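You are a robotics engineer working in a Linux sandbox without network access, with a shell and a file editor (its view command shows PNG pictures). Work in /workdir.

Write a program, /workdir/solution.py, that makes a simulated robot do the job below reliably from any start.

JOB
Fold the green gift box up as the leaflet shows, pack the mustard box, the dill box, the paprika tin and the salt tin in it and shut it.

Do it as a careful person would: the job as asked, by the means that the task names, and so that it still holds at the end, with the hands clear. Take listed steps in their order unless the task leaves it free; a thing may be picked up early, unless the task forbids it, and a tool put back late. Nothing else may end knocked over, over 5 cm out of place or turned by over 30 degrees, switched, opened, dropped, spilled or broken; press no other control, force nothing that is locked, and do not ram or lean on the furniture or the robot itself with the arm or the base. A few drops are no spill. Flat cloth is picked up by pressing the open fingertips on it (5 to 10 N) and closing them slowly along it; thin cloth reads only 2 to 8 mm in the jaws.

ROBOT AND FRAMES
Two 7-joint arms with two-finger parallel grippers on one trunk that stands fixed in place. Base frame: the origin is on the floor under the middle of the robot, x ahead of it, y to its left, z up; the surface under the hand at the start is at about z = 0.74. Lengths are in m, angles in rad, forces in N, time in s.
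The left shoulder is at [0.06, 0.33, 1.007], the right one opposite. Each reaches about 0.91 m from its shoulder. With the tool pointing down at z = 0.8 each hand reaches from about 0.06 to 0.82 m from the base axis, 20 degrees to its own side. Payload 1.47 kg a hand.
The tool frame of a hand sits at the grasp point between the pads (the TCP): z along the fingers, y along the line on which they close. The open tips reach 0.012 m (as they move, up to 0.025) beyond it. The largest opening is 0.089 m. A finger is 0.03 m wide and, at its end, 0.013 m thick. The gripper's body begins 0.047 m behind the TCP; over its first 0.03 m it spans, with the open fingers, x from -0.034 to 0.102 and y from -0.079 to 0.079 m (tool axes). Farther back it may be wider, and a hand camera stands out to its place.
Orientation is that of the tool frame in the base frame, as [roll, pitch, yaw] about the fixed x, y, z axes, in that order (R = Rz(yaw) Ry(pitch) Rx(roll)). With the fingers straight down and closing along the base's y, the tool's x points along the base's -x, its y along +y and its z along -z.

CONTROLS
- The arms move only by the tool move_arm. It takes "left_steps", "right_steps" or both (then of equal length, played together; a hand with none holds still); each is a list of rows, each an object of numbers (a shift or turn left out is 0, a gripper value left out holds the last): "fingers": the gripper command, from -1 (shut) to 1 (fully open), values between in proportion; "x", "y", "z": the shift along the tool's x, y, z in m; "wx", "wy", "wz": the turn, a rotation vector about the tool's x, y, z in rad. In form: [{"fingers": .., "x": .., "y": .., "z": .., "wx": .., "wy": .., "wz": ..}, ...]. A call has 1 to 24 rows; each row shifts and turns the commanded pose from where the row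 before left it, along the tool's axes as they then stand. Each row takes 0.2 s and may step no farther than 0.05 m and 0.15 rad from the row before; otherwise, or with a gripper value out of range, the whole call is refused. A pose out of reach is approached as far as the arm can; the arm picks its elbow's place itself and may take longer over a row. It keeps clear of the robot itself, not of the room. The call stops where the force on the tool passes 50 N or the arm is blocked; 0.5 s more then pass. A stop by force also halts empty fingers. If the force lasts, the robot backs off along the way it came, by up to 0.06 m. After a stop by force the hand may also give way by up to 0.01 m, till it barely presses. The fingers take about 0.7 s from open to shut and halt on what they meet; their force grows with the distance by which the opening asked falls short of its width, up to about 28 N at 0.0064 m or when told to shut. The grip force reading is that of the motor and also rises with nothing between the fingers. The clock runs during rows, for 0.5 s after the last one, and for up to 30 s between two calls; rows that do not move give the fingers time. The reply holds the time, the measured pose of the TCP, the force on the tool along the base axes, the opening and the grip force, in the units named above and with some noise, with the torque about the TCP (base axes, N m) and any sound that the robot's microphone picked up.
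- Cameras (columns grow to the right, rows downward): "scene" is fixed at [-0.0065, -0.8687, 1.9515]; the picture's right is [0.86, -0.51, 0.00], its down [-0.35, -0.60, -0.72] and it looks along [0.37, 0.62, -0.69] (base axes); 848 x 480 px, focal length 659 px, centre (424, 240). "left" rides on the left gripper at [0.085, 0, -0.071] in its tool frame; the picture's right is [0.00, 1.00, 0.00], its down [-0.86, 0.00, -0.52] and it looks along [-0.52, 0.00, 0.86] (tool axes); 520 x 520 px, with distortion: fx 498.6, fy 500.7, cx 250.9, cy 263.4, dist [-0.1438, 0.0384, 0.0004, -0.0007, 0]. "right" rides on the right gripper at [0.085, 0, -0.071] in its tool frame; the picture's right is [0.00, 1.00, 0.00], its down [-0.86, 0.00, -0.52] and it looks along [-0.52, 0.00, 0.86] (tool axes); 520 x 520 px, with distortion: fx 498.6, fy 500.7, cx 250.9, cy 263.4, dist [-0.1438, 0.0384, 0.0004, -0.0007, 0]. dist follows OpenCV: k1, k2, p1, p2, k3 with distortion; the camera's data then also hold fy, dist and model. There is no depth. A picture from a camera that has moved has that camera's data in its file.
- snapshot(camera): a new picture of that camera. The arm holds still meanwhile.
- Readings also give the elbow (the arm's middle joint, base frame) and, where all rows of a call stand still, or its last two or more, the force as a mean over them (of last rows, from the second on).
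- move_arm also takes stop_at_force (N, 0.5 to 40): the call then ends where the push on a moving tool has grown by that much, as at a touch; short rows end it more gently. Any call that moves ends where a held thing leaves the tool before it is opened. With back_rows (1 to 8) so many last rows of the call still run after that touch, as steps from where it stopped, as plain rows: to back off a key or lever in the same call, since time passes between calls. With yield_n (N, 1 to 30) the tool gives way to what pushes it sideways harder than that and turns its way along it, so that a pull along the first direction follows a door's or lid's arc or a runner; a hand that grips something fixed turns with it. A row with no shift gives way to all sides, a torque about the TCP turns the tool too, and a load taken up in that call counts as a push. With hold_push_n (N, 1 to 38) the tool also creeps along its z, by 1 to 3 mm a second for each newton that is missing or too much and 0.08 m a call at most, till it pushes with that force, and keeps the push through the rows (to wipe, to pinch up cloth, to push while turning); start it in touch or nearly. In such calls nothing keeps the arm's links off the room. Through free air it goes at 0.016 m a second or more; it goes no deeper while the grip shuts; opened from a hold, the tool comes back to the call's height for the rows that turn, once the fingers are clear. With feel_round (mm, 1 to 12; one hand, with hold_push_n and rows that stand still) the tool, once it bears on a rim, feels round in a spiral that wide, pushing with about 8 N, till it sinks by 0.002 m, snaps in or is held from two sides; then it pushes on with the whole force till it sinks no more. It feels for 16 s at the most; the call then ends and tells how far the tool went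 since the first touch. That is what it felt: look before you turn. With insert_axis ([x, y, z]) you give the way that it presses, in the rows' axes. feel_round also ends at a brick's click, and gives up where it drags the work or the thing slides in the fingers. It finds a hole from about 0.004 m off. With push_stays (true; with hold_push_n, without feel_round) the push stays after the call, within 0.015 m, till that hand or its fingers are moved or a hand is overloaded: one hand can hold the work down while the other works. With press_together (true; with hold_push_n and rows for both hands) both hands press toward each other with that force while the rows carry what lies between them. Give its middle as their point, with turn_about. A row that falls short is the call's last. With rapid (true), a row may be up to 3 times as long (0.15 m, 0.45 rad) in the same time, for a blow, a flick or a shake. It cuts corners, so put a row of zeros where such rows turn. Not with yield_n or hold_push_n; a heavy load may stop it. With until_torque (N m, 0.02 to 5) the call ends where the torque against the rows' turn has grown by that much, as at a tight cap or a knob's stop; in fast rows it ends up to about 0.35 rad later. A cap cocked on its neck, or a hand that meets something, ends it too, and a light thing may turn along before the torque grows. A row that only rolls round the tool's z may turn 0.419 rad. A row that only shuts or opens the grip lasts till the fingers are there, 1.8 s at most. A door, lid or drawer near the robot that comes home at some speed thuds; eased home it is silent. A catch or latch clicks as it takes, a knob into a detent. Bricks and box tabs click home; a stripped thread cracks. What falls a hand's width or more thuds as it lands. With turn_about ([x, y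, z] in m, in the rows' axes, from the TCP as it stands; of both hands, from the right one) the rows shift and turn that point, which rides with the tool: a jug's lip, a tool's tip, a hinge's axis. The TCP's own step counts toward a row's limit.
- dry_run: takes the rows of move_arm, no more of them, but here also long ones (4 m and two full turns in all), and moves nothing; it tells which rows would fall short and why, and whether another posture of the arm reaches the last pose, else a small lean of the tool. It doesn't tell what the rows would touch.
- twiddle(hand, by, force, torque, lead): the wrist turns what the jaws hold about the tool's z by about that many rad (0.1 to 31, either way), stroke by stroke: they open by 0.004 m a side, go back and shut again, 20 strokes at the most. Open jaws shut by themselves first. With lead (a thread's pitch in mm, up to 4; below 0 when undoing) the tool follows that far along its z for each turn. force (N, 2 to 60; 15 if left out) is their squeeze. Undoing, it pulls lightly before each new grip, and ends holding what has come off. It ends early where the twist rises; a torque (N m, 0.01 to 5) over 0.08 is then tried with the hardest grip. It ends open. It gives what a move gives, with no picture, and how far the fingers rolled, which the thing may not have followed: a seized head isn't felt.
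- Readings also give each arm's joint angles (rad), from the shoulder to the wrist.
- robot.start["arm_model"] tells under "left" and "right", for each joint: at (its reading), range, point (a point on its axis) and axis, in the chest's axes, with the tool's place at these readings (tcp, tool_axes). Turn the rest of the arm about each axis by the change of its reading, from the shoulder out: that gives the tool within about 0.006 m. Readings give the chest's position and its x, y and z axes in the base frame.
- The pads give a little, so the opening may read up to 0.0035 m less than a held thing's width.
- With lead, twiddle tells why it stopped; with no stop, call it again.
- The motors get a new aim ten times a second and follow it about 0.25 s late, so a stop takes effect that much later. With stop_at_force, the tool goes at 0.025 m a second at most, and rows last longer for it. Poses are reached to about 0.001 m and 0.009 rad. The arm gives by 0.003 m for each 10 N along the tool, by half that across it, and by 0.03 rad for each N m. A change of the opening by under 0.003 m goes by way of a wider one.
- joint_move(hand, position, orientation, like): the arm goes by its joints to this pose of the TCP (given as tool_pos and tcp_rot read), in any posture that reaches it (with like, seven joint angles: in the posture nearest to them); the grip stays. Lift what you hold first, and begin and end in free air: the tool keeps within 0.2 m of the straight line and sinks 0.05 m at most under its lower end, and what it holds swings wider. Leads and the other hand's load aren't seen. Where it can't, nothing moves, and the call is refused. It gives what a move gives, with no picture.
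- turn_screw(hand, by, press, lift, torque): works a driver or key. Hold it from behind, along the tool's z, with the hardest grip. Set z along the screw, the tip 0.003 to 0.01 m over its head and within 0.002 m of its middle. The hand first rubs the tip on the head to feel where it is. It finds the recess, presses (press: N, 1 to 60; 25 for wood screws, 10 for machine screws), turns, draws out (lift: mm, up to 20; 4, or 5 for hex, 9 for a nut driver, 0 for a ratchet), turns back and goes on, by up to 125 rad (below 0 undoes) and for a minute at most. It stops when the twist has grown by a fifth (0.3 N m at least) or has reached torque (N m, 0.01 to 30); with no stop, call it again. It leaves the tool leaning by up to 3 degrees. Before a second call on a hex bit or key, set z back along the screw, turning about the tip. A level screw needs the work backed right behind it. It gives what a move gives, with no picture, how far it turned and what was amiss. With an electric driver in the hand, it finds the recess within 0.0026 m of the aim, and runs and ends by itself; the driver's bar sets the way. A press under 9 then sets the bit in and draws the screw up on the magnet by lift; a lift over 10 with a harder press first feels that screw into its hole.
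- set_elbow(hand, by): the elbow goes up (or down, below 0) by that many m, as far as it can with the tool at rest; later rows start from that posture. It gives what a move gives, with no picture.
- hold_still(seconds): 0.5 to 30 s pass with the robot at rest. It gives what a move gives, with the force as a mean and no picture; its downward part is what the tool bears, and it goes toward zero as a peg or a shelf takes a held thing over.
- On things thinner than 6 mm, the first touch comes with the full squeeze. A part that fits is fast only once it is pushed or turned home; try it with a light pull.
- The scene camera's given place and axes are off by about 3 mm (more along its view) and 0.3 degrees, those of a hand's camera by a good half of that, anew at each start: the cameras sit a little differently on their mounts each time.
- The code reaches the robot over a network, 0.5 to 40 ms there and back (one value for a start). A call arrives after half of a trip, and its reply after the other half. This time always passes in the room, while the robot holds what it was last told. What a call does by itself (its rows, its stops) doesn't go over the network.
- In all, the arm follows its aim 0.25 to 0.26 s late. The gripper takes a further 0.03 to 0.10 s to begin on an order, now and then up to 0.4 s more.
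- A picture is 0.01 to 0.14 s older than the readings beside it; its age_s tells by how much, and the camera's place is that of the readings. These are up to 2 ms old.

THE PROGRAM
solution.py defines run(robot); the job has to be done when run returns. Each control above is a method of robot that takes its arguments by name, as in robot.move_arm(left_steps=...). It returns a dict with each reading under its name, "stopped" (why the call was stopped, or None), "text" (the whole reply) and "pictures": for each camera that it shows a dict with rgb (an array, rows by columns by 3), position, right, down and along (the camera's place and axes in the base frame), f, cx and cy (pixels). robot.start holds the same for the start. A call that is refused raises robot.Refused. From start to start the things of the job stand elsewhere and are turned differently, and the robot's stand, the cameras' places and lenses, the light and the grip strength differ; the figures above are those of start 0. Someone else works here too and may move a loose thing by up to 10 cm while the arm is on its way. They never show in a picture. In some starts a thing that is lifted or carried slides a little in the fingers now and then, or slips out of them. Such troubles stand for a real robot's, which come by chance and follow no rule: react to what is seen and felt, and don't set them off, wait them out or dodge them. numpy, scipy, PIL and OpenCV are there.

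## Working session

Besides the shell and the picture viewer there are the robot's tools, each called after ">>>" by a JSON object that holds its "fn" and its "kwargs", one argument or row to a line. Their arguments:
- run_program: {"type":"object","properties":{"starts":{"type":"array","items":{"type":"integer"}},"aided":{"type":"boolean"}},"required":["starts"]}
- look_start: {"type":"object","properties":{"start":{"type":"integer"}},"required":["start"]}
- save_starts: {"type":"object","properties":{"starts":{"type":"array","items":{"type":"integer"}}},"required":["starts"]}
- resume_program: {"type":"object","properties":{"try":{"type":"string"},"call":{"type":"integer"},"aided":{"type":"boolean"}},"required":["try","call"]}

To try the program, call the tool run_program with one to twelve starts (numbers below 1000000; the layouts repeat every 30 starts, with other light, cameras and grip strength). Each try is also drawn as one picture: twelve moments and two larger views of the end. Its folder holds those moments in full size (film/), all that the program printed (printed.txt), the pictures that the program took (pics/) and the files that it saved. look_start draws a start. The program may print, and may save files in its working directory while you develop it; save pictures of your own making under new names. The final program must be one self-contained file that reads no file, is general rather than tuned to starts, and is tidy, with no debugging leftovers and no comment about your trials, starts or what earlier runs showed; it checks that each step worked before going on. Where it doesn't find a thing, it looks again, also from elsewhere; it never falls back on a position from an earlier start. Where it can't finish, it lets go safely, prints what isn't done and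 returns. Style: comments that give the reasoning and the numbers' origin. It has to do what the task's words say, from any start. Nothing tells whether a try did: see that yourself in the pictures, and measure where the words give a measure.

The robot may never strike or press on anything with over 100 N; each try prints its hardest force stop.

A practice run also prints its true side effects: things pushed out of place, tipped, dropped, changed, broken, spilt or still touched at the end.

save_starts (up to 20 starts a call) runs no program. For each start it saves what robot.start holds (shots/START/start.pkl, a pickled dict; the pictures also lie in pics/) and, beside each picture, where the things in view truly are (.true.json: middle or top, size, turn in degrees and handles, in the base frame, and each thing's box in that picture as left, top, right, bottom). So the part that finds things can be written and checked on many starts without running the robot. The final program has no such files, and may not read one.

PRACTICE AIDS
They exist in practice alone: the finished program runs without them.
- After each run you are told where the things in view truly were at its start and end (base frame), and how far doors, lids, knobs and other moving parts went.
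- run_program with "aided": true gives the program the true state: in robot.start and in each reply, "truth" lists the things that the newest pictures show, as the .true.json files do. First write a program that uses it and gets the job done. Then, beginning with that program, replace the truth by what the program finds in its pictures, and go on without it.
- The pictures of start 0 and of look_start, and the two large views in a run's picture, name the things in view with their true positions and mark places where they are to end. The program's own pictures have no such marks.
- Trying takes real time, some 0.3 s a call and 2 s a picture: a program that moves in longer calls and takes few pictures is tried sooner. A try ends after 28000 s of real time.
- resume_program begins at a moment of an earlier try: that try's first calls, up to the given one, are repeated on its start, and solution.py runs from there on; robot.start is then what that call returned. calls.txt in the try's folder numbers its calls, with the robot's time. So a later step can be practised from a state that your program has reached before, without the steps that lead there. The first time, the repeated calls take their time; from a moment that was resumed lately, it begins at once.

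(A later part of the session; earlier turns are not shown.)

```bash
cd /workdir && cat src/e_steps.py
```

```text
# ---------------------------------------------------------------------------
# The steps of the job.
#
# A crease springs back by 20 degrees at least, and keeps about 0.59 of the
# angle at which it has been held for a few seconds. Whatever is to stay upright
# by itself is therefore bent to 150 degrees or more.
# ---------------------------------------------------------------------------

PAD = 7.5           # thickness of a fingertip
FACE = 15.0         # half the width of a finger
HAND_AT = {-1: "left", 1: "right"}


def on_arc(radius, angle, outside=0.0):
    """(away from the box, up) from a crease, for a point of its flap, `outside` mm off the middle layer."""
    return radius * cos(angle) + outside * sin(angle), CARD / 2 + radius * sin(angle) - outside * cos(angle)


def holder_pose(box, u, v, towards, lean, camera=1):
    """Shut fingers standing on the floor with their lowest edge at (u, v), the wrist leaning away."""
    towards = unit([*towards, 0])
    return box.pose((u, v, CARD), leaning(towards, lean), camera * towards, 0, (camera * FACE, 0))


class Flap:
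    """Poses of fingers that work on a flap of the floor from outside, with their flat side."""

    def __init__(self, box, outwards, length, opening=0, along=0.0, camera=1):
        self.box, self.outwards, self.length, self.opening, self.camera = box, outwards, length, opening, camera
        self.crease = outwards * [HALF_U, HALF_V, 0] + along * np.cross(UP, outwards)
        self.inwards = box.R @ -outwards

    def finger(self, out, w, lean=0):
        """The fingers' leading edge `out` mm from the crease and w mm above the table."""
        return self.box.pose(self.crease + out * self.outwards + w * UP, leaning(self.outwards, lean),
                             -self.camera * self.outwards, self.opening, (self.camera * FACE, 0))

    def beside(self, w):
        return self.finger(self.length + 8, w)

    def on(self, radius, angle, lean=0):
        return self.finger(*on_arc(radius, angle, CARD / 2), lean)


class Step:
    """A step of the job, done chiefly by the hand on one side of the box (1: right, -1: left)."""

    yaws = (-90, -105, -75, -120, -60)      # headings of the box to choose from; at -90 its front faces the robot
    margin = 15                             # mm between card and tray
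    least = {}                              # the angles that these creases have at least once the step is done
    disturbed = ()                          # other creases that it may change
    tilt = 0                                # how far from the side they are looked at

    def __init__(self, scene, side):
        self.scene, self.arms, self.side = scene, scene.arms, side

    @property
    def hand(self):
        return HAND_AT[self.side]

    @property
    def box(self):
        return self.scene.box

    def paths(self, box):
        """(hand, poses): the farthest poses of each stretch of the work, by which a place for it is chosen."""
        raise NotImplementedError

    def act(self):
        raise NotImplementedError

    def done(self):
        self.scene.survey(self.hand, [*self.least, *self.disturbed], self.tilt)
        return all(self.box.folds.get(crease, 0) >= angle for crease, angle in self.least.items())

    def suits(self, box, strain, spare):
        """Whether the step can be done with the box there, with that many mm to spare."""
        return (box.x - self.scene.edge >= 60 + spare and self.scene.tray_gap(box) >= self.margin + spare
                and all(self.scene.effort(hand, poses) <= strain for hand, poses in self.paths(box)))

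    def expect(self, folds):
        self.scene.box = self.box.folded(folds)

    def pinch(self, hand):
        """Shuts the fingers on a single layer of card, which reads 3 mm."""
        if not 1.5 < self.arms.grip(hand, 0) < 8:
            raise Failed(f"the {hand} hand has missed the card")

    def floor_holder(self, box):
        """The other hand, standing on the half of the floor that is farther from this side."""
        return holder_pose(box, -50 * self.side, -12, (-self.side, -1), 20, -1)

    def hold_down(self, pose, force):
        hand = OTHER[self.hand]
        if hand not in self.arms.holding:
            self.scene.let_go()
            self.scene.reach(hand, shifted(pose, 2 * UP))
            self.arms.hold_down(hand, force)

    def press_down_to(self, goal, newtons):
        """The arm gives by up to 1 mm a newton: aims lower till the hand is at the goal's height."""
        arms, hand = self.arms, self.hand
        for _ in range(12):
            short = arms.pose(hand).p[2] - goal.p[2]
            if short < 2:
                break
            spare = newtons - arms.force(hand)[2]
            arms.move(hand, [shifted(arms.aim[hand], -UP * np.clip(0.5 * spare, 0, min(short, 4)))] * 3)
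        arms.wait(6)

    def find_edge(self, flap, newtons, twist=0):
        """Sets the fingertips on the table beside the flap's 3 mm edge and pushes on that edge."""
        arms, hand = self.arms, self.hand
        above, below = (swung(flap.beside(w), np.zeros(3), UP, twist) for w in (5, -6))
        arms.move(hand, [above], 15)
        if not arms.touch(hand, below):     # the flap juts out over the table's edge
            arms.move(hand, [shifted(arms.aim[hand], UP * (TABLE + 0.5 - arms.tip(hand)[2]))])
        arms.push(hand, [arms.aim[hand]] * 7, 3 * flap.inwards, in_touch=False)
        arms.push(hand, [arms.aim[hand]] * 5, newtons * flap.inwards)

    def get_under(self, flap, newtons):
        """Gets the open fingers under a flap that lies flat on the table.

        Friction lifts its edge, but a fingertip never gets lower on that edge than where it began.
        So one finger lifts the edge while the other stays low and then takes it over."""
        arms, hand, twist = self.arms, self.hand, 5
        self.find_edge(flap, newtons, twist)
        corner, tip = flap.opening / 2 + PAD, tip_length(flap.opening)
        first, second = vec(FACE, corner, tip), vec(FACE, -corner, tip - 13)
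        tilt = math.degrees(math.asin(13 / (2 * corner)))

        def push(path):
            arms.push(hand, path, newtons * flap.inwards)

        # The edge draws back by about 1.5 mm as it rises.
        push([shifted(swung(arms.aim[hand], first, -flap.inwards, tilt * share), share * (16 * UP + 1.5 * flap.inwards))
              for share in np.linspace(0, 1, 7)[1:]])
        level = swung(arms.aim[hand], first, UP, -twist)
        twisted = swung(level, second, UP, -twist)
        push([level, twisted, twisted] + [swung(twisted, second, flap.inwards, tilt * k / 3) for k in range(1, 4)])
        level = swung(arms.aim[hand], second, UP, twist)
        push([shifted(swung(level, second, np.cross(flap.inwards, UP), lean), lift * UP)
              for lift, lean in ((0, 0), (5, 8), (9, 16), (12, 24), (15, 32), (18, 40))])
        arms.move(hand, [flap.finger(flap.length - 18, 28, 48), flap.finger(flap.length - 30, 31, 55)], 6)


class RaiseFront(Step):
    """Done wherever the blank lies, for only a raised wall gives a good hold to slide it by."""

    name = "raise the front wall"
    least = {"front": 78}
    disturbed = (("front ear", -1), ("front ear", 1))

    def suits(self, box, strain, spare):
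        return True

    def plan(self):
        """The working hand's side, its flap while it lifts the wall and while it creases it, and the pose
        of the hand that holds the floor down behind the wall; or None.

        While the wall is lifted the hands are in line, or the blank would turn. For creasing they need more room."""
        box, scene = self.box, self.scene
        swept = [block for angle in (90, 120, 150) for block in card_blocks(box.folded({"front": angle}), ("front", *self.disturbed))]

        def rated(hand, poses):
            """The effort that the poses take, and the room."""
            chain, effort = self.arms.chains[hand], scene.effort(hand, poses)
            if effort > DOABLE:
                return math.inf, None
            return effort, np.vstack([chain.balls(q, 0) for q in chain.follow(poses)])

        @functools.cache
        def working(hand, lift_u, crease_u, camera):
            lift, crease = (Flap(box, -V, WALL, 0, u, camera) for u in (lift_u, crease_u))
            return lift, crease, *rated(hand, [lift.beside(60), lift.beside(0), lift.on(46, 100), crease.finger(-62, 28)])

        @functools.cache
        def holding(hand, u, azimuth, lean, camera):
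            pose = holder_pose(box, u, 35, (cos(azimuth), sin(azimuth)), lean, camera)
            if gap_to_blocks(hand_balls(pose), swept) < 3:
                return pose, math.inf, None
            return pose, *rated(hand, [backed(pose, 50), pose])

        azimuths = (-30, -15, *range(0, 181, 30), 195, 210)
        stands = itertools.product((-75, -60, -40, 40, 60, 75), azimuths, (25, 32, 40, 50), (1, -1))
        best, least = None, math.inf
        works = list(itertools.product(OTHER, (-45, -25, 25, 45), (-40, 40), (-1, 1)))    # clear of the thumb notch
        for stand, (hand, lift_u, crease_u, camera) in itertools.product(sorted(stands, key=lambda stand: stand[2]), works):
            if abs(stand[0] - lift_u) > 50:
                continue
            lift, crease, effort, worker = working(hand, lift_u, crease_u, camera)
            cost = effort + stand[2] / 25 + abs(stand[0] - lift_u) / 100 + abs(stand[0] - crease_u) / 200
            if cost < least:
                pose, effort, holder = holding(OTHER[hand], *stand)
                uncrossed = SIDE_OF[hand] * (crease.finger(0, 0).p - backed(pose, 250).p)[1] > -40
                if cost + effort < least and uncrossed and gap_between(worker, holder) > 10:
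                    best, least = (-SIDE_OF[hand], lift, crease, pose), cost + effort
        return best

    def drag_nearer(self):
        """Presses the open fingers on the blank and drags it to where the farther shoulder is nearest."""
        scene, arms, box = self.scene, self.arms, self.box
        places = (box.at(box.x + x, box.y + y, box.yaw) for x, y in itertools.product(range(-90, 91, 10), repeat=2))
        places = sorted(places, key=lambda place: max(np.linalg.norm(place.origin - chain.shoulder) for chain in arms.chains.values()))
        goal = next((place for place in places if place.x > scene.edge + 70 and scene.tray_gap(place) > 15), box)
        way = goal.origin - box.origin
        poses = [box.pose((0, 20, CARD + 2), -UP, x, 70) for x in (U, V, -U, -V)]
        effort, hand, pose = min(((scene.effort(hand, [pose, shifted(pose, way)]), hand, pose) for hand in OTHER for pose in poses),
                                 key=lambda choice: choice[0])
        if effort == math.inf or goal is box:
            raise Failed("the hands cannot both get at the blank")
        scene.reach(hand, pose)
        arms.push(hand, [arms.aim[hand]] * 6, -12 * UP)
        arms.push(hand, [shifted(arms.aim[hand], way * k / 12) for k in range(1, 13)], -12 * UP)
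        scene.box = goal
        scene.withdraw(hand)
        scene.survey(hand)

    def lift_edge(self, flap, angles, newtons):
        """Takes the edge along its arc by friction, pushing it towards the crease all the while."""
        arms, hand = self.arms, self.hand

        def spoke(a):
            return flap.length * (UP * sin(a) - flap.inwards * cos(a))

        for a0, a1 in zip(angles, angles[1:]):
            path = [shifted(arms.aim[hand], spoke(a) - spoke(a0)) for a in np.linspace(a0, a1, 5)[1:]]
            arms.push(hand, path, -newtons * unit(spoke((a0 + a1) / 2)))
            if arms.force(hand) @ flap.inwards > -0.3 * newtons:
                raise Failed("the front wall's edge has slipped off the fingers")

    def act(self):
        self.scene.let_go()
        for _ in range(4):
            if plan := self.plan():
                break
            self.drag_nearer()
        else:
            raise Failed("the blank does not let itself be dragged into reach")
        self.side, flap, crease, holder = plan
        arms, hand, angle = self.arms, self.hand, self.box.folds.get("front", 0)
        # The table's friction (0.45) alone would barely bear the push on the edge, so the holder pulls against it.
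        self.hold_down(holder, -30 * UP - 6 * flap.inwards)
        self.scene.reach(hand, flap.beside(12))
        if angle < 6:
            # The first stroke leaves the edge 8 mm up, so that the second can begin from below it.
            self.find_edge(flap, 13)
            self.lift_edge(flap, (0, 12, 28), 13)
            arms.move(hand, [flap.finger(WALL + 3, 24)], 10)
        if angle < 30:
            arms.move(hand, [flap.finger(WALL + 4, 2.5)], 10)
            arms.push(hand, [arms.aim[hand]] * 5, 3 * flap.inwards, in_touch=False)
            arms.push(hand, [arms.aim[hand]] * 3, 9 * flap.inwards)
            self.lift_edge(flap, max(angle, 8) + vec(6, 22, 38), 9)
        arms.move(hand, [flap.finger(25, 36), flap.finger(0, 44), flap.on(46, 100), crease.on(48, 120), crease.on(50, 135)], 8)
        # Beyond 135 degrees the ears bear on the side flaps and have to bend: the tips press on the top edge.
        arms.move(hand, [crease.finger(-52, 38), crease.finger(-62, 28)], 6)
        self.press_down_to(crease.finger(-62, 33), 22)
        arms.move(hand, [crease.finger(-62, 50), crease.finger(-56, 70), crease.finger(-30, 110)], 12)
        self.expect({"front": 87, **dict.fromkeys(self.disturbed, -16)})
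        self.scene.busy.discard(hand)
        self.scene.let_go()


class LiftBack(Step):
    """Back wall, lid and tuck flap come up in one piece, as their creases are still stiff."""

    name = "lift the back wall"
    yaws = (0, 15, -15, 30, -30)    # the hand leans far out over the tuck flap, which it can only do at its own side
    least = {"back": 25}

    def flap(self, box):
        return Flap(box, V, TUCK_V - HALF_V, 46)

    def holder(self, box):
        return holder_pose(box, 0, -5, (0, -1), 25)

    def paths(self, box):
        flap = self.flap(box)
        return [("right", [self.holder(box)]),
                ("left", [flap.beside(0), flap.on(195, 8, 55), flap.on(195, 95, 55), flap.on(260, 38, 55)])]

    def suits(self, box, strain, spare):
        return self.flap(box).beside(0).p[0] > self.scene.edge + 35 and super().suits(box, strain, spare)    # both tips on the table

    def act(self):
        arms, flap = self.arms, self.flap(self.box)
        self.hold_down(self.holder(self.box), -22 * UP)
        self.scene.reach("left", flap.beside(12))
        self.get_under(flap, 5)
        arms.move("left", [flap.on(195, a, 55) for a in range(15, 96, 10)], 25)
        arms.move("left", [flap.on(200, a, 55) for a in (80, 65, 50, 38)] + [flap.on(260, 38, 55)], 35)
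        self.expect({"back": 40})
        self.scene.busy.discard("left")
        self.scene.let_go()


class CreaseBack(Step):
    """The hand takes the lid and folds the back wall far forward with it. The lid is kept upright
< truncated lines 302-447 >
...et(("inner", self.side), 0) < 40:
            self.scene.reach(hand, self.pose(box, 222, 55), 60)
            self.follow([(160, 85), (108, 88), (72, 92)], 10)
            self.follow([(54, 80), (48, 65, 20, 62)], 10)
        else:       # it has been rolled before and has sprung back, curled
            self.scene.reach(hand, self.pose(box, 110, 100, 45, 89), 60)
            self.follow([(60, 103, 45, 89), (45, 85, 30, 75), (48, 65, 20, 62)], 10)
        # The inner pad follows the inner wall's arc, as a finger that slid along it would curl.
        self.follow([(48, 58, 17, 59), (49, 51, 14, 55), (52, 43, 10, 51)], 15)
        self.follow([(57, 35, 7, 46), (63, 29, 3, 40)], 15)
        arms.wait(4)    # the wall's top takes a set here; its spring will drive the tabs into their slots
        self.follow([(70, 24, 0, 33), (76, 22, -1, 27)], 15)
        self.follow([(82, 23, -2, 21), (86, 25, -2, 16), (90, 27, -2, 11)], 15)
        arms.grip(hand, 0)
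        arms.grip(hand, 50)
        self.expect(dict.fromkeys((*self.least, *self.disturbed), 90))
        self.scene.withdraw(hand, 70)
        if arms.clicks == clicks and super().done():
            # The wall stands, but its tabs are only just in their slots: a push on its top sends them home.
            self.scene.reach(hand, self.pose(self.box, 93, 70, 0, 0))
            for newtons in (12, 20):
                if arms.clicks == clicks:
                    arms.push(hand, [arms.aim[hand]] * 8, -newtons * UP)
            self.scene.withdraw(hand)
        self.clicked |= arms.clicks > clicks

    def done(self):
        return super().done() and self.clicked


class Pack(Step):
    """The lid's wings will reach down along both sides, so the spices go in the middle: the two
    boxes side by side, and a tin on each."""

    # (lean, way of the camera in the box). With the camera towards the lid, the hand has to lean away from it.
    HOLDS = ((18, 1), (0, -1), (-12, -1), (28, 1))

    def __init__(self, scene, spice, side):
        super().__init__(scene, 1)
        self.name, self.spice_name, self.spice = f"pack the {spice}", spice, SPICES[spice]
        self.slot = vec(33 * side, 2, CARD + SPICE_HEIGHT * (1.5 if self.spice.round else 0.5))
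        # Down at the floor, the outer finger's knuckle clears the side wall only if the hand tilts inwards.
        self.inwards = 0 if self.spice.round else -12 * side

    def grip(self, middle, heading, lean, opening):
        """The fingers astride the spice with the camera towards the heading, their lowest corner 5 mm above
        its foot. They lean about the line on which they close, so the pads lie flat all the same."""
        x = vec(cos(heading), sin(heading), 0)
        R = axes(leaning(-x, lean), x)
        tip = middle + UP * (5 - SPICE_HEIGHT / 2 + FACE * abs(sin(lean)))
        return Pose(tip - R[:, 2] * tip_length(self.spice.width), R, opening)

    def set_down(self, box, lean, camera):
        middle = box.to_base(self.slot)
        pose = self.grip(middle, box.yaw + 90 * camera, lean, self.spice.width)
        return swung(pose, pose.R.T @ (middle - pose.p), box.R @ V, self.inwards)

    def paths(self, box):
        pose = self.set_down(box, *self.HOLDS[0])
        return [("right", [pose, shifted(pose, 85 * UP), self.grip(box.to_base((-60, 0, 90)), box.yaw + 90, 18, 46)])]

    def gap(self, pose):
        """How far a hand that reaches for the spice keeps from all else."""
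        scene, h, t = self.scene, pose.opening / 2, tip_length(pose.opening)
        tips = np.array([(*(pose.p + pose.R @ (x, s * (h + 6), t - 6)), 6) for x in (-9, 9) for s in (-1, 1)])
        spices = [Block(vec(x, y, TABLE), turn(UP, yaw), vec(*SPICES[name].outline.max(0), SPICE_TOP - TABLE))
                  for name, (x, y, yaw) in scene.spices.items() if name != self.spice_name]
        walls = card_blocks(self.box, [name for name in PANELS if name != "floor"])
        return min(gap_between(tips, scene.rim()), gap_to_blocks(tips, spices + walls),
                   gap_to_blocks(hand_balls(pose), walls + scene.obstacles()[:1]))

    def plan(self):
        """The easiest way to take the spice such that it can be put down level: (pose, lean, camera)."""
        scene, chain = self.scene, self.arms.chains["right"]
        x, y, yaw = scene.spices[self.spice_name]
        ways = []
        for lean, camera in self.HOLDS:
            effort = scene.effort("right", [self.set_down(self.box, lean, camera)])
            for heading in range(0, 360, 20) if self.spice.round else (yaw, yaw + 180):
                pose = self.grip(vec(x, y, SPICE_TOP - SPICE_HEIGHT / 2), heading, lean, self.spice.width + 18)
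                gap = self.gap(pose)
                q = chain.solve(pose) if gap > -3 and effort < math.inf else None
                if q is not None:
                    ways.append((effort + chain.strain(q) + 0.1 * max(0, 6 - gap) + 0.01 * abs(lean), pose, lean, camera))
        if not ways:
            raise Failed(f"the {self.spice_name} cannot be got at")
        return min(ways, key=lambda way: way[0])[1:]

    def take(self):
        scene, arms, name = self.scene, self.arms, self.spice_name
        for _ in range(4):
            if name not in scene.spices:
                scene.find_spices([name], arms.tip("right")[:2])
            thought = scene.spices[name]
            pose, lean, camera = self.plan()
            scene.go("right", backed(pose, 65))
            # A last look from close by, as the spice may have been moved meanwhile.
            seen = search_spice(scene.picture("right"), self.spice, SPICE_TOP, thought, 25)
            if seen is None:
                del scene.spices[name]
                continue
            scene.spices[name] = seen
            if np.linalg.norm((seen - thought)[:2]) < 8 and (self.spice.round or abs(sin(seen[2] - thought[2])) < sin(8)):
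                break
        else:
            raise Failed(f"the {name} does not stay where it was seen")
        pose = shifted(pose, (seen - thought) * [1, 1, 0])
        if not self.spice.round:
            pose = swung(pose, vec(0, 0, tip_length(self.spice.width)), UP, wrap(2 * (seen[2] - thought[2])) / 2)
        scene.busy.add("right")
        arms.move("right", [backed(pose, 30)], 25)
        arms.move("right", [pose], 10)
        del scene.spices[name]
        if abs(arms.grip("right", 0) - self.spice.width) > 4:
            raise Failed(f"the {name} is not in the fingers")
        return lean, camera

    def act(self):
        scene, arms = self.scene, self.arms
        lean, camera = self.take()
        taken_at = arms.aim["right"]._replace(opening=0)
        pose = self.set_down(self.box, lean, camera)._replace(opening=0)
        # It is carried with its foot just 15 mm above the walls, so that it would not fall far.
        lifted = shifted(taken_at, 75 * UP)
        arms.move("right", [lifted], 20, holding=True)
        scene.go("right", shifted(pose, UP * (88 - self.slot[2])), holding=True)
        if box_moved(scene.picture("right"), self.box):
            scene.go("right", lifted, holding=True)
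            self.put_down(taken_at)
            raise Failed("the box is no longer where it was")
        self.put_down(pose)

    def put_down(self, pose):
        arms = self.arms
        arms.move("right", [shifted(pose, 12 * UP)], 20, holding=True)
        arms.touch("right", shifted(pose, -6 * UP))
        arms.grip("right", self.spice.width + 9)
        arms.move("right", [shifted(arms.aim["right"], by * UP) for by in (20, 85)], 20)
        self.scene.busy.discard("right")

    def done(self):
        picture = self.scene.survey("right")
        slot = self.box.to_base(self.slot)
        return search_spice(picture, self.spice, slot[2] + SPICE_HEIGHT / 2, slot, 12) is not None


def on_lid(slope, along, inside=0.0, tuck=None):
    """A point `along` the lid from its hinge or, with the tuck flap's angle, along that from its crease."""
    point = vec(0, HALF_V, CARD / 2 + WALL)
    if tuck is not None:
        point, slope = on_lid(slope, LID), slope + tuck
    return point + along * vec(0, cos(slope), sin(slope)) + inside * vec(0, -sin(slope), cos(slope))


class BendLidFlaps(Step):
    """The box is too light to be worked against, so one hand always holds the lid while the other bends."""

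    name = "bend the lid's wings and tuck flap"
    yaws = (-90, -97, -83)
    least = {("wing", -1): 80, ("wing", 1): 80, "tuck": 40}
    disturbed = ("lid",)
    tilt = 30

    def at_wing(self, box, side, slope, past, inside, opening):
        """The hand comes from the side, astride the lid's plane, its tips `past` mm beyond the wing's
        crease; the inner pad is `inside` mm before that plane."""
        along = vec(0, cos(slope), sin(slope))
        point = on_lid(slope, 66, inside - opening / 2) + side * U * (WING_U + past)
        return box.pose(point, -side * U * cos(15) - along * sin(15), -along, opening)

    def at_tuck(self, box, angle, off=0):
        """Shut fingers behind the tuck flap of the upright lid."""
        point = on_lid(90, 42, -CARD / 2 - off, angle) - 15 * U
        return box.pose(point, leaning(-V, 0.7 * max(0, angle - 70)), V, 0, (-FACE, 0))

    def paths(self, box):
        right = [backed(self.at_wing(box, 1, 58, -12, 30, 60), 75), self.at_wing(box, 1, 90, -25, 28, 38),
                 self.at_wing(box, 1, 130, -25, 5, 7), backed(self.at_wing(box, 1, 103, -25, 62, 89), 110)]
        left = [backed(self.at_wing(box, -1, 90, 38, -22, 38), 40), self.at_wing(box, -1, 90, -25, 28, 38)]
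        return [("right", right), ("left", left), ("left", [backed(self.at_tuck(box, 0, 12), 50), self.at_tuck(box, 110)])]

    def fold_wing(self, side):
        """Ends with wing and lid pinched together, so that this hand now holds the lid."""
        hand = HAND_AT[side]
        way = [(38, -22, 38), (38, 10, 38), (30, 24, 38), (15, 30, 38), (0, 30, 38), (-25, 28, 38), (-25, 23, 29),
               (-25, 17.5, 19), (-25, 9.5, 11)]
        poses = [self.at_wing(self.box, side, 90, *place) for place in way]
        self.scene.reach(hand, poses[0], 40)
        self.arms.move(hand, poses[1:], 8)
        self.arms.move(hand, [self.holding_lid(side, 90)] * 2)
        self.expect({("wing", side): 172})

    def holding_lid(self, side, slope):
        return self.at_wing(self.box, side, slope, -25, 5, 7)._replace(opening=0)

    def leave_lid(self, side, slope):
        """Only the inner finger opens, and far enough for the wing to spring back past it."""
        hand = HAND_AT[side]
        self.arms.move(hand, [self.at_wing(self.box, side, slope, -25, inside, opening)
                              for inside, opening in ((16, 20), (32, 42), (48, 66), (62, 89))], 20)
        self.expect({("wing", side): 104})
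        self.scene.withdraw(hand, 110)

    def act(self):
        scene, arms, box = self.scene, self.arms, self.box
        wall = box.folds["back"]
        slope = wall + box.folds["lid"]
        scene.reach("right", self.at_wing(box, 1, slope, -12, 30, 60), 75)
        self.pinch("right")
        arms.move("right", [self.at_wing(box, 1, a, -12, 0, 0) for a in np.linspace(slope, 90, 5)], 15, holding=True)
        self.expect({"lid": 90 - wall})
        self.fold_wing(-1)
        arms.grip("right", 38)
        scene.withdraw("right", 85)
        self.fold_wing(1)
        self.leave_lid(-1, 90)
        # The tuck flap is bent no further than needed: its spring against the front wall keeps the lid shut.
        scene.reach("left", self.at_tuck(box, 0, 12))
        arms.move("left", [self.at_tuck(box, a) for a in range(0, 111, 10)], 10)
        arms.wait(4)
        arms.move("left", [self.at_tuck(box, a) for a in (90, 70, 50, 35)], 20)
        self.expect({"tuck": 60})
        scene.withdraw("left", 90)
        scene.park("left")
        # A bow forward takes the backward set out of the lid's hinge.
        arms.move("right", [self.holding_lid(1, a) for a in range(90, 131, 10)], 15, holding=True)
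        arms.wait(4)
        arms.move("right", [self.holding_lid(1, a) for a in (120, 110, 103)], 15, holding=True)
        self.expect({"lid": 97 - wall})
        self.leave_lid(1, 103)


class ShutLid(Step):
    """The front finger curls the tuck flap in behind the front wall, and the back finger then presses
    the lid down. The other hand stands behind the box, which would else slide away."""

    name = "shut the lid"
    yaws = BendLidFlaps.yaws
    least = {"lid": 84, "tuck": 80, ("wing", -1): 80, ("wing", 1): 80}
    tilt = 30
    along = 0       # both hands work this far to the right of the middle, where that is easier to reach

    def backstop(self, box, off=0):
        towards = U * cos(25) + V * sin(25)
        return box.pose((self.along, HALF_V + 2 + off, 40), leaning(towards, 45), np.cross(UP, towards), 0, (-FACE, 0))

    def astride(self, box, point, lean, opening, finger):
        """The fingers close along v and lean to the front; the edge of the front (-1) or back (1) pad is at the point."""
        across = V * cos(lean) + UP * sin(lean)
        return box.pose(point + self.along * U - finger * across * opening / 2, leaning(-V, lean), -U, opening)

    def on_tuck(self, box, slope, tuck, lean, off=0):
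        return self.astride(box, on_lid(slope, 30, -CARD / 2 - off, tuck), lean, 56, -1)

    def on_top(self, box, slope, lean=0, opening=89):
        return self.astride(box, on_lid(slope, 62, -CARD / 2), lean, opening, 1)

    def paths(self, box):
        poses = [backed(self.on_tuck(box, 97, 60, 0, 12), 50), self.on_tuck(box, 158, 113, 25), self.on_top(box, 180)]
        return [(OTHER[self.hand], [backed(self.backstop(box, 8), 50), self.backstop(box)]), (self.hand, poses)]

    def suits(self, box, strain, spare):
        for most, self.along in itertools.product(sorted({EASY, strain}), (0, 30, 55)):
            if super().suits(box, most, spare):
                return True
        return False

    def act(self):
        scene, arms, box, hand, other = self.scene, self.arms, self.box, self.hand, OTHER[self.hand]
        slope, tuck = box.folds["back"] + box.folds["lid"], box.folds["tuck"]
        scene.reach(other, self.backstop(box, 8))
        arms.move(other, [self.backstop(box)])
        scene.reach(hand, self.on_tuck(box, slope, tuck, 0, 12))
        way = ((slope + 3, tuck + 3, 0), (120, 78, 0), (128, 87, 4), (135, 97, 8), (141, 107, 14), (146, 116, 20),
               (150, 120, 25), (154, 118, 25), (158, 113, 25))
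        arms.move(hand, [self.on_tuck(box, *place) for place in way], 7)
        way = ((158, 22, 56), (159, 14, 68), (160, 6, 80), (163,), (169,), (175,))
        arms.move(hand, [self.on_top(box, *place) for place in way], 8)
        arms.touch(hand, self.on_top(box, 184), 6)
        self.expect({"lid": 90, "tuck": 89})
        scene.withdraw(hand, 80)
        arms.move(other, [self.backstop(box, 8), backed(self.backstop(box, 8), 50)])
        scene.busy.discard(other)
```

```bash
cd /workdir && sed -n 298,452p src/e_steps.py
```

```text
class CreaseBack(Step):
    """The hand takes the lid and folds the back wall far forward with it. The lid is kept upright
    meanwhile, so it leans back afterwards and leaves the box open."""

    name = "crease the back wall"
    yaws = LiftBack.yaws
    drift = 26              # the box is drawn forward this far, or wall and lid would lock against each other
    margin = 15 + drift
    least = {"back": 80}
    disturbed = ("lid", ("back ear", -1), ("back ear", 1))
    tilt = 30

    def grip(self, box, wall, lid, ahead=0, opening=0):
        """The fingers over the tuck flap and on to the lid, for these slopes of back wall and lid."""
        out, w = on_arc(WALL, wall)
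        along = vec(0, cos(lid), sin(lid))
        # The gripper's body begins 47 mm behind the TCP; it stays 4 mm off the tuck's edge.
        point = vec(0, HALF_V + out - ahead, w) + along * (LID + TUCK - 43)
        return Pose(box.to_base(point), box.R @ axes(-along, U), opening)

    def paths(self, box):
        return [("left", [backed(self.grip(box, 40, 40), 70), self.grip(box, 125, 130, 24), self.grip(box, 158, 90, 26)])]

    def act(self):
        arms, box, wall = self.arms, self.box, self.box.folds["back"]
        lid = wall + box.folds.get("lid", 0)

        def walk(*way):
            arms.move("left", [self.grip(box, *place) for place in way], 15, holding=True)

        self.scene.reach("left", self.grip(box, wall, lid, opening=70), 70)
        self.pinch("left")
        walk(*np.linspace((wall, lid), (90, 90), 5)[1:])
        walk((102, 108, 12), (115, 122, 20), (125, 130, 24), (129, 122, 26))
        # From 135 degrees on the ears have to bend. The lid must be upright by then, or the push would drive the box away.
        walk((129, 105, 26), (130, 90, 26), (144, 90, 26), (158, 90, 26))
        self.scene.box = box.at(*box.to_base(-self.drift * V)[:2], box.yaw)
        self.press_down_to(shifted(self.grip(box, 159, 90, 26), -4 * UP), 32)
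        walk(*((wall, lid, self.drift) for wall, lid in ((148, 95), (135, 95), (120, 90), (105, 82), (94, 72))))
        arms.grip("left", 89)
        self.scene.withdraw("left")
        self.scene.box = box.at(*box.to_base(-14 * V)[:2], box.yaw)
        self.expect({"back": 92, "lid": -32, ("back ear", -1): -42, ("back ear", 1): -42})

    def done(self):
        # The ears show best how far the wall has been bent: 161 degrees leave them at -42, and 144 at -5.
        return super().done() and self.box.folds["back ear", -1] + self.box.folds["back ear", 1] < -40


class FoldEars(Step):
    """The hand comes from the side. One finger sweeps the ear in and on towards its wall, while the
    other backs that wall from outside."""

    def __init__(self, scene, side):
        super().__init__(scene, side)
        self.name = f"fold in the {self.hand} ears"
        self.least = {("front ear", side): 55, ("back ear", side): 55}

    def pose(self, box, end, u, inside, opening=38):
        """Astride the plane of the front (end -1) or back wall (end 1), the inner pad `inside` mm within it."""
        v = end * (HALF_V - inside + opening / 2)
        return box.pose((self.side * u, v, 22), leaning(self.side * U, 62), UP, opening)

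    def paths(self, box):
        poses = [backed(self.pose(box, -1, 124, -58), 45), self.pose(box, -1, 70, 28),
                 backed(self.pose(box, 1, 124, -58), 45), self.pose(box, 1, 70, 28)]
        return [(OTHER[self.hand], [self.floor_holder(box)]), (self.hand, poses)]

    def act(self):
        arms, hand = self.arms, self.hand
        self.hold_down(self.floor_holder(self.box), -22 * UP)
        for end, wall in ((-1, "front"), (1, "back")):
            def way(*places):
                return [self.pose(self.box, end, *place) for place in places]

            start = self.pose(self.box, end, 124, -58)
            if hand in self.scene.busy:
                arms.move(hand, [backed(start, 45), start], 30)
            else:
                self.scene.reach(hand, start, 45)
            arms.move(hand, way((124, -42), (132, -28), (138, -12), (138, 10), (128, 24), (112, 30),
                                (95, 30), (70, 28), (70, 23, 29), (70, 17.5, 19)), 8)
            arms.wait(2.5)
            arms.move(hand, way((112, 17.5, 19)), 12)
            self.expect({(wall + " ear", self.side): 87})
            # That has dragged the wall outwards, where the ear's corner would block the side wall: it is nudged back.
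            arms.move(hand, way((115, -25, 19), (85, -25, 19), (85, -12, 19)), 15)
            arms.move(hand, way((85, -6, 19)) * 3, 3)
            arms.move(hand, way((85, -20, 19)) + [backed(self.pose(self.box, end, 124, -20, 19), 45)], 20)
        self.scene.busy.discard(hand)


class LiftSide(Step):
    def __init__(self, scene, side):
        super().__init__(scene, side)
        self.name = f"lift the {self.hand} side wall"
        self.least = {("outer", side): 30}

    def flap(self, box):
        return Flap(box, self.side * U, FLAP_U + 3 - HALF_U, 46)      # its tabs stand out by 3 mm

    def paths(self, box):
        flap = self.flap(box)
        return [(OTHER[self.hand], [self.floor_holder(box)]),
                (self.hand, [flap.beside(0), flap.on(100, 15, 55), flap.on(100, 94, 55), flap.on(160, 38, 55)])]

    def act(self):
        arms, hand, flap = self.arms, self.hand, self.flap(self.box)
        self.hold_down(self.floor_holder(self.box), -22 * UP)
        self.scene.reach(hand, flap.beside(12))
        self.get_under(flap, 5)
        arms.move(hand, [flap.on(100, a, 55) for a in (25, 38, 50, 62, 74, 85, 94)], 12)
        arms.move(hand, [flap.on(100, a, 55) for a in (75, 55, 38)] + [flap.on(160, 38, 55)], 25)
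        self.expect({("outer", self.side): 50})
        self.scene.busy.discard(hand)


class RollSide(Step):
    """One finger pushes the flap over the ears and down inside, while the other backs the outer
    wall; then they pinch the two walls together and the tabs click into the floor."""

    def __init__(self, scene, side):
        super().__init__(scene, side)
        self.name = f"roll the {self.hand} side wall over the ears"
        self.least = {("outer", side): 80}
        self.disturbed = (("strip", side), ("inner", side))
        self.clicked = False

    def pose(self, box, u, w, lean=20, opening=56):
        """Astride the side wall, with the edge of the inner pad at (u, w); v keeps the camera off the lid."""
        across = self.side * U * cos(lean) - UP * sin(lean)
        return box.pose(vec(self.side * u, -22, w) + across * opening / 2, leaning(self.side * U, lean), V, opening)

    def paths(self, box):
        poses = [backed(self.pose(box, 222, 55), 60), self.pose(box, 48, 58, 17, 59), self.pose(box, 90, 27, -2, 11),
                 self.pose(box, 93, 110, 0, 0)]
        return [(OTHER[self.hand], [self.floor_holder(box)]), (self.hand, poses)]

    def follow(self, places, speed):
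        poses = [self.pose(self.box, *place) for place in places]
        # The fingers answer a row sooner than the arm does.
        openings = [None] + [pose.opening for pose in poses]
        self.arms.move(self.hand, [pose._replace(opening=opening) for pose, opening in zip(poses + poses[-1:], openings)], speed)

    def act(self):
        arms, hand, box, clicks = self.arms, self.hand, self.box, self.arms.clicks
        self.hold_down(self.floor_holder(box), -22 * UP)
        if box.folds.get(("inner", self.side), 0) < 40:
            self.scene.reach(hand, self.pose(box, 222, 55), 60)
            self.follow([(160, 85), (108, 88), (72, 92)], 10)
            self.follow([(54, 80), (48, 65, 20, 62)], 10)
        else:       # it has been rolled before and has sprung back, curled
            self.scene.reach(hand, self.pose(box, 110, 100, 45, 89), 60)
```

```bash
cd /workdir && cat src/y_fixed.py src/z_dev.py; cat dev/kp.py dev/sum.sh dev/mk.sh; ls runs/ | tail -20; ls runs/033_start0 | head -30
```

```text
FIXED = {'arm_model': {'left': {'at': [0.69482, -0.24417, -0.24295, 2.07485, -0.06039, 1.30463, -2.66634], 'range': [[-3.05433, 3.05433], [-2.02458, 2.05949], [-3.05433, 3.05433], [-0.05236, 3.15905], [-3.05433, 3.05433], [-1.65806, 3.10669], [-3.05433, 3.05433]], 'point': [[0.06, 0.33, 0.0], [0.06, 0.33, 0.0], [0.0056, 0.3753, 0.2843], [0.0517, 0.3534, 0.2966], [0.3658, 0.1972, 0.2811], [0.3658, 0.1972, 0.2811], [0.4334, 0.1624, 0.1841]], 'axis': [[0.0, 0.0, -1.0], [0.6403, 0.7681, 0.0], [0.1857, -0.1548, -0.9703], [0.4422, 0.895, -0.0581], [-0.858, 0.4411, 0.2632], [0.4572, 0.8894, 0.0001], [0.0001, -0.0001, 1.0]], 'slides': [False, False, False, False, False, False, False], 'tcp': [0.4334, 0.1624, 0.0343], 'tool_axes': [[-1.0, -0.0004, 0.0001], [-0.0004, 1.0,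 0.0001], [-0.0001, 0.0001, -1.0]]}, 'right': {'at': [1.39557, -0.60493, -0.784, 2.05722, -0.41347, 1.54217, -2.42095], 'range': [[-3.05433, 3.05433], [-2.02458, 2.05949], [-3.05433, 3.05433], [-0.05236, 3.15905], [-3.05433, 3.05433], [-1.65806, 3.10669], [-3.05433, 3.05433]], 'point': [[0.06, -0.33, 0.0], [0.06, -0.33, 0.0], [0.0309, -0.4941, 0.241], [0.0728, -0.4704, 0.2622], [0.352, -0.2665, 0.3233], [0.352, -0.2665, 0.3233], [0.4091, -0.2163, 0.2263]], 'axis': [[0.0, 0.0, 1.0], [-0.9847, 0.1744, 0.0], [-0.0992, -0.5599, 0.8226], [-0.5959, 0.6955, 0.4016], [0.7509, 0.6598, -0.0286], [-0.6601, 0.7512, -0.0001], [0.0001, 0.0, -1.0]], 'slides': [False, False, False, False, False, False, False], 'tcp': [0.4091, -0.2163, 0.0765], 'tool_axes': [[-1.0, -0.0004, -0.0001], [-0.0004, 1.0, 0.0], [0.0001, 0.0, -1.0]]}}, 'chest position': [-0.0, -0.0, 1.0071], 'chest axes': [[1.0, 0.0004, 0.0], [-0.0004, 1.0, 0.0], [0.0, 0.0, 1.0]]}


import os, time, sys, pickle
np.set_printoptions(precision=1, suppress=True, linewidth=170)
START = int(os.getcwd().split('start')[-1]) if 'start' in os.getcwd() else -1
SUBSTITUTE = True
def log(*a):
    with open('log.txt', 'a') as f: f.write(' '.join(map(str, a)) + '\n')
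NAMES = {'front wall': 'front', 'back wall': 'back', 'lid': 'lid', 'tuck flap': 'tuck'}
for s_, n_ in ((-1, 'left'), (1, 'right')):
    for a_, b_ in (('front ear', 'front ear'), ('back ear', 'back ear'), ('lid wing', 'wing'), ('outer wall', 'outer'), ('wall top', 'strip'), ('inner wall', 'inner')):
        NAMES[n_ + ' ' + a_] = (b_, s_)
SHORT = {v: ''.join(w[0] for w in k.split()) for k, v in NAMES.items()}
TRUE_NAME = {v: k for k, v in NAMES.items()}
I_ = lambda v: ','.join('%d' % round(float(x)) for x in v)
class Spy:
    """passes calls on, collects truth"""
    def __init__(s, robot):
        s.r = robot; s.start = dict(robot.start); s.Refused = robot.Refused; s.truth = {}; s.n = 0; s.seen = {}; s.lines = set(); s.kept = []
        for k, v in FIXED.items(): s.start.setdefault(k, v)
        s.take(robot.start); s.scene = None; s.places = {}
    def take(s, r):
        s.fresh = []
        for t in r.get('truth', []):
            n = t['name'].replace('green gift box ', ''); s.truth[n] = t; s.fresh.append(n)
        for line in r.get('text', '').split('\n'):
            if not re.match(r'(t|chest \w+|(left|right)_(tool_pos|tcp_rot|ft_force|wrist_torque|opening|gripper_force|joint angles|elbow|mean force)):', line) and line.strip():
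                key = re.sub(r'[-\d.]+', '', line)
                if key not in s.lines or 'heard' in line or 'reach' in line:
                    s.lines.add(key); log('   TEXT', line[:160])
        if r.get('stopped') and 'as was asked' not in r['stopped']: log('   STOP', r['stopped'][:100])
        return r
    def changes(s):
        T = s.truth; out = []
        for n in T:
            if 'now' in T[n] and n in NAMES and abs(T[n]['now'] - s.seen.get(n, 0)) >= 0.9:
                s.seen[n] = T[n]['now']; out.append('%s=%.0f' % (SHORT[NAMES[n]], s.seen[n]))
            if n in SPICES and 'centre' in T[n]:
                p = 1000 * np.array(T[n]['centre'])
                if np.abs(p - s.places.setdefault(n, p)).max() > 2.5:
                    s.places[n] = p; out.append('%s@%s/%.0f' % (n[0], I_(s.scene.box.from_base(p)), T[n].get('tilt', 0)))
        return ' '.join(out)
    def true_place(s):
        b = s.truth.get('green gift box')
        return None if not b else vec(1000 * b['centre'][0], 1000 * b['centre'][1], b['yaw'])
    def off(s, B):
        p = s.true_place()
        return '' if p is None or B is None else 'box ' + I_([*B.from_base([*p[:2], TABLE])[:2], wrap(p[2] - B.yaw), s.truth['green gift box'].get('tilt', 0)])
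    def __getattr__(s, name):
        def f(**kw):
            s.n += 1
            r = s.take(getattr(s.r, name)(**kw))
            chain, fr = [], sys._getframe(1)
            while fr:
                chain.append(fr); fr = fr.f_back
            names = [c.f_code.co_name for c in chain]
            via = [n for n in names if n not in ('call', 'send', 'f', 'survey_', 'carry_out', 'carry_out_', 'run', 'run_', 'done_', 'act_', '<module>')][:3]
            line = next((c.f_lineno for c in chain if c.f_code.co_name in ('act', 'slide_box')), 0)
            B = s.scene.box if s.scene and s.scene.box else Box(0, 0, 0)
            if name == 'snapshot':
                log('%d snap %s %s' % (s.n, kw['camera'], '<'.join(via[1:])), s.changes())
            else:
                h = 'left' if 'left_steps' in kw else 'right' if 'right_steps' in kw else s.hand
                s.hand = h
                R = Rotation.from_euler('xyz', r[h + '_tcp_rot']).as_matrix(); o = 1000 * r[h + '_opening']
                tip = 1000 * np.array(r[h + '_tool_pos']) + R[:, 2] * tip_length(min(o, 89))
                log('%d t%.0f %s:%d %s' % (s.n, r['t'], '<'.join(via[:2]), line, h[0]), I_(B.from_base(tip)), 'F', I_(np.array(r[h + '_ft_force']) @ B.R), 'o%.0f' % o,
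                    'H%.0f' % r[OTHER[h] + '_ft_force'][2], s.off(B), s.changes())
            return r
        return f
    hand = "left"; step = None
def state_of(scene):
    B = scene.box
    return dict(box=B and (B.x, B.y, B.yaw, dict(B.folds)), edge=scene.edge, tray=scene.tray, spices=dict(scene.spices), shifts=dict(scene.shifts), busy=set(scene.busy))
_init, _picture, _survey, _carry_out, _run, _find_blank, _find_tray, _best_place = Scene.__init__, Scene.picture, Scene.survey, carry_out, run, Scene.find_blank, Scene.find_tray, best_place
def init_(s, robot):
    _init(s, robot); robot.scene = s
Scene.__init__ = init_
def picture_(s, camera):
    spy = s.arms.robot; p = _picture(s, camera); names = []; fr = sys._getframe(1)
    while fr: names.append(fr.f_code.co_name); fr = fr.f_back
    spy.kept.append(dict(n=spy.n, camera=camera, balls=np.vstack([s.arms.balls(h) for h in OTHER]), state=state_of(s), truth=dict(spy.truth), fresh=list(spy.fresh), via=names[:6], step=getattr(spy, 'step', None)))
    pickle.dump(spy.kept, open('kept.pkl', 'wb'))
    return p
Scene.picture = picture_
def survey_(s, hand, creases=(), *a, **k):
    spy = s.arms.robot; t = time.process_time(); before = s.box; failure = None
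    try: p = _survey(s, hand, creases, *a, **k)
    except Failed as e:
        if not (SUBSTITUTE and spy.truth): raise
        failure = e; p = s.picture(hand)
    spy.kept[-1]['creases'] = list(creases); spy.kept[-1]['result'] = state_of(s)['box']
    if s.box.folds.get('back', 0) > 60: creases = list(dict.fromkeys([*creases, 'lid']))
    true = {c: spy.truth[TRUE_NAME[c]]['now'] for c in creases if TRUE_NAME[c] in spy.fresh}
    log('SURVEY', I_([s.box.x, s.box.y, s.box.yaw]), spy.off(s.box), ' '.join('%s=%.0f(%s)' % (SHORT[c], s.box.folds.get(c, 0), '%.0f' % true[c] if c in true else '?') for c in creases), 'cpu%.1f' % (time.process_time() - t))
    if SUBSTITUTE and spy.truth:
        place = spy.true_place(); wrong = {c: a for c, a in true.items() if abs(a - s.box.folds.get(c, 0)) > 15}
        if failure or wrong or np.linalg.norm(place[:2] - (s.box.x, s.box.y)) > 6:
            log('VISION-ERR', failure, wrong)
            s.box = before.at(place[0], place[1], before.yaw + wrap(place[2] - before.yaw)).folded(true)
    return p
Scene.survey = survey_
def find_blank_(s):
    _find_blank(s); log('BLANK', I_([s.box.x, s.box.y, s.box.yaw]), s.arms.robot.off(s.box), 'edge', s.edge, s.shifts['left'], s.shifts['right'], 'cpu%.0f' % time.process_time())
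Scene.find_blank = find_blank_
def find_tray_(s):
    _find_tray(s); T = s.arms.robot.truth
    log('TRAY', s.tray, *(n[0] + ' ' + (I_(p[:2] - 1000 * np.array(T[n]['centre'][:2])) if n in T else I_(p)) for n, p in s.spices.items()), 'cpu%.0f' % time.process_time())
Scene.find_tray = find_tray_
def best_place(scene, steps):
    t = time.process_time(); b = _best_place(scene, steps); log('PLACE', I_([b.x, b.y, b.yaw]), 'cpu%.1f' % (time.process_time() - t)); return b
def carry_out(scene, steps):
    spy = scene.arms.robot; spy.step = steps[0].name
    log('STEP', steps[0].name, 'call', spy.n, 'cpu%.0f' % time.process_time())
    spy.__dict__.setdefault('states', {})[spy.n] = dict(state_of(scene), left=len(steps), holding=dict(scene.arms.holding)); pickle.dump(spy.states, open('states.pkl', 'wb'))
    return _carry_out(scene, steps)
def failed_init(s, m):
    Exception.__init__(s, m)
    if 'come out' not in m: log('FAILED', m)
Failed.__init__ = failed_init
def run(robot):
    spy = Spy(robot)
    try: (experiment if 'experiment' in globals() else _run)(spy)
    finally: log('END cpu%.0f' % time.process_time())
# kept pictures of a run, with the truth
import sys,os,glob,json,pickle,time,cv2,numpy as np
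np.set_printoptions(precision=1,suppress=True,linewidth=170)
S={}
for f in sorted(glob.glob('/workdir/src/[a-f]_*.py')): exec(compile(open(f).read(),f,'exec'),S)
globals().update(S)
NAMES = {'front wall': 'front', 'back wall': 'back', 'lid': 'lid', 'tuck flap': 'tuck'}
for s_, n_ in ((-1, 'left'), (1, 'right')):
    for a_, b_ in (('front ear', 'front ear'), ('back ear', 'back ear'), ('lid wing', 'wing'), ('outer wall', 'outer'), ('wall top', 'strip'), ('inner wall', 'inner')):
        NAMES[n_ + ' ' + a_] = (b_, s_)
SHORT = {v: ''.join(w[0] for w in k.split()) for k, v in NAMES.items()}
def load(run):
    K=pickle.load(open(f'/workdir/runs/{run}/kept.pkl','rb'))
    F=sorted((f for f in glob.glob(f'/workdir/runs/{run}/pics/*.png') if not os.path.basename(f).startswith('000')),key=lambda f:int(os.path.basename(f).split('_')[0]))
    if len(F)!=len(K): print('count differs',run,len(F),len(K)); F=F[len(F)-len(K):] if len(F)>len(K) else F
    for k,f in zip(K,F): k['file']=f; k['run']=run
    return K
def data_of(k):
    d=json.load(open(k['file'][:-3]+'json')); d['rgb']=cv2.imread(k['file'])[...,::-1].copy(); return d
def pic(k): return Picture(data_of(k),k['balls'],k['state']['shifts'][k['camera']])
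def believed(k): return Box(*k['state']['box'])
def truth(k):
    b=k['truth']['green gift box']; B=believed(k)
    return Box(1000*b['centre'][0],1000*b['centre'][1],B.yaw+wrap(b['yaw']-B.yaw),{**B.folds,**{NAMES[n]:t['now'] for n,t in k['truth'].items() if n in NAMES and 'now' in t}})
def err(B,T): return np.r_[T.from_base(B.origin)[:2],wrap(B.yaw-T.yaw)]
def overlay(k,boxes=(),colour=False,label=''):
    P=pic(k); im=np.clip(P.rgb[...,::-1]*1.3,0,255).astype(np.uint8).copy()
    if colour: im=np.dstack([(card_colour(P)*200).astype(np.uint8)]*3)
    im[P.seen==0]=im[P.seen==0]//2+np.uint8([40,0,40])
    for B,c in zip(boxes,((0,0,255),(0,255,255))):
        for f in card_faces(B,P.place): cv2.polylines(im,[np.round(16*P.pixels(f)).astype(np.int32)],True,c,1,cv2.LINE_AA,4)
    cv2.putText(im,'%s %d %s'%(k['run'][4:],k['n'],label),(4,16),0,0.5,(0,255,255)); return im
def sheet(ims,cols,out='/workdir/dev/m.png',sc=1):
    ims=[cv2.resize(i,None,fx=sc,fy=sc,interpolation=cv2.INTER_AREA) for i in ims]
    while len(ims)%cols: ims.append(np.zeros_like(ims[0]))
    cv2.imwrite(out,np.vstack([np.hstack(ims[i:i+cols]) for i in range(0,len(ims),cols)]))
#!/bin/bash
# sum.sh RUN START : the outline of a try's log
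grep -E "^(STEP|PLACE|SURVEY|FAILED|END|BLANK|TRAY|VISION)|STOP|heard" /workdir/runs/$1_start$2/log.txt | grep -v "held thing" | cut -c1-${3:-125} | sed 's/ cpu[0-9.]*$//; s/^SURVEY [-0-9,]* box/S/; s/^STEP /# /; s/VISION-ERR/VERR/; s/   TEXT heard://; s/the box is not to be seen.*should have/UNSEEN/; s/   STOP stopped in//' | awk '/^#/{printf "\n%s",$0; next} {printf " | %s",$0}'; echo
#!/bin/bash
# mk.sh [experiment.py ...] : dev build
cd /workdir; cat src/[a-h]_*.py src/y_fixed.py src/z_dev.py "$@" > solution.py; python -c "import ast;ast.parse(open('solution.py').read())"; date +%T
028_start5
029_start0
029_start16
029_start20
029_start29
030_start13
030_start4
031_start0
031_start13
031_start16
031_start20
031_start29
031_start6
032_start0
033_start0
033_start13
033_start16
033_start20
033_start29
033_start6
calls.txt
film
film.png
kept.pkl
log.txt
pics
printed.txt
solution.py
states.pkl
```

```bash
cd /workdir && for s in 0 6; do dev/sum.sh 033 $s; done
```

```text
 | BLANK 528,244,-97 box -1,0,0,0 edge 384.0 [ 0.8 -0.6  0.8] [-1.5  0.2 -4.3] | TRAY [ 666.4 -179.4   27. ] m -2,0 d -1,-1 p 1,0 s -1,-1
# raise the front wall call 18 | FAILED the front wall's edge has slipped off the fingers | S 0,-1,0,0 fw=2(5) lfe=0(-0) rfe=1(0) | S 0,-1,0,0 fw=89(89) lfe=-26(-27) rfe=-28(-27)
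# lift the back wall call 62 | PLACE 479,140,0 | S 0,0,0,0  | S 0,0,0,0 bw=36(36)
# crease the back wall call 92 | S -1,1,1,0 bw=92(93) l=-30(-33) lbe=-43(-44) rbe=-44(-44)
# fold in the left ears call 112 | PLACE 479,300,-90 | S -1,-1,0,0 l=-49(-36) | S 0,0,0,0 lfe=87(86) lbe=87(87) l=-38(-38)
# fold in the right ears call 147 | S -1,-1,0,0 rfe=87(87) rbe=87(86) l=-38(-38)
# lift the right side wall call 172 | S -1,-1,0,0 row=41(?) l=-42(-38)
# roll the right side wall over the ears call 186 | S -1,-1,0,0 row=90(?) rwt=90(?) riw=90(109) l=-42(-38) | VERR None {('inner', 1): 109.3} | S 0,-2,0,0 row=89(?) rwt=87(?) riw=107(109) l=-42(-38) | S -1,-1,0,0 row=89(?) rwt=90(?) riw=90(110) l=-42(-38) | VERR None {('inner', 1): 109.5} | S -1,-1,0,0 row=89(?) rwt=87(?) riw=107(109) l=-43(-38) | S -1,-1,0,0 row=89(?) rwt=90(?) riw=90(102) l=-43(-38) |  click, click | S -1,-2,0,0 row=89(?) rwt=90(?) riw=90(98) l=-42(-38)
# lift the left side wall call 246 | S -1,-2,0,0 low=42(?) l=-43(-38)
# roll the left side wall over the ears call 266 |  click, click | S -1,-2,0,0 low=88(?) lwt=91(?) liw=90(98) l=-42(-38)
# pack the mustard box call 281 | PLACE 479,140,-90 | S -1,-2,0,0 l=-43(-38) | S -1,-2,0,0 l=-42(-38)
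# pack the dill box call 308 | S -1,-2,0,0 l=-42(-38)
# pack the paprika tin call 323 | S -1,-2,0,0 l=-42(-38)
# pack the salt tin call 338 | S -1,-2,0,0 l=-42(-38) | FAILED the salt tin is not to be seen | S -1,-2,0,0 l=-42(-38) | FAILED the salt tin is not to be seen | S -1,-2,0,0 l=-42(-38) | FAILED the salt tin is not to be seen | S -2,-2,0,0 l=-42(-38) | END
 | BLANK 593,295,-31 box 0,1,0,0 edge 438.0 [-0.6 -0.9 -0.9] [ 2.2  1.5 -1.8] | TRAY [ 677.  -287.5  114. ] m -1,-2 d -1,-1 p -1,-1 s -2,-2
# raise the front wall call 19 | S 0,1,1,0  | S 0,1,0,0  | S 0,1,0,0 fw=88(88) lfe=-27(-23) rfe=-26(-23)
# lift the back wall call 66 | PLACE 533,140,0 | S 0,2,0,0  | S 1,1,0,0 bw=36(36)
# crease the back wall call 97 | S 1,2,1,0 bw=91(92) l=-30(-34) lbe=-39(-43) rbe=-45(-43)
# fold in the left ears call 116 | PLACE 533,160,-90 | S -1,0,0,0 l=-39(-35) | S -1,1,0,0 lfe=87(88) lbe=87(?) l=-36(-37)
# fold in the right ears call 149 | S -2,0,0,0 rfe=87(89) rbe=87(86) l=-37(-38)
# lift the right side wall call 174 | S -1,-1,0,0 row=41(?) l=-40(-38)
# roll the right side wall over the ears call 188 |  click, click | S -2,-1,0,0 row=89(?) rwt=90(?) riw=90(99) l=-40(-38)
# lift the left side wall call 202 | S -1,0,0,0 low=41(?) l=-41(-38)
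# roll the left side wall over the ears call 222 |  row 3 (right hand): the force on the tool passed its limit at 50 N (the readings are from | S -2,-1,0,0 low=89(?) lwt=90(?) liw=90(99) l=-40(-38) |  click, click | S -1,-1,0,0 low=89(?) lwt=90(?) liw=90(99) l=-40(-38)
# pack the mustard box call 243 | FAILED the mustard box is not in the fingers | S -2,0,0,0 l=-41(-38) | S -2,0,0,0 l=-41(-38)
# pack the dill box call 273 | S -1,-1,0,0 l=-40(-38)
# pack the paprika tin call 288 | S -1,-1,0,0 l=-41(-38)
# pack the salt tin call 303 | S -1,-1,0,0 l=-40(-38) | FAILED the salt tin is not to be seen | S -1,-1,0,0 l=-40(-38) | FAILED the salt tin is not to be seen | S -1,0,0,0 l=-40(-38) | FAILED the salt tin is not to be seen | S -1,-1,0,0 l=-41(-38) | END
```

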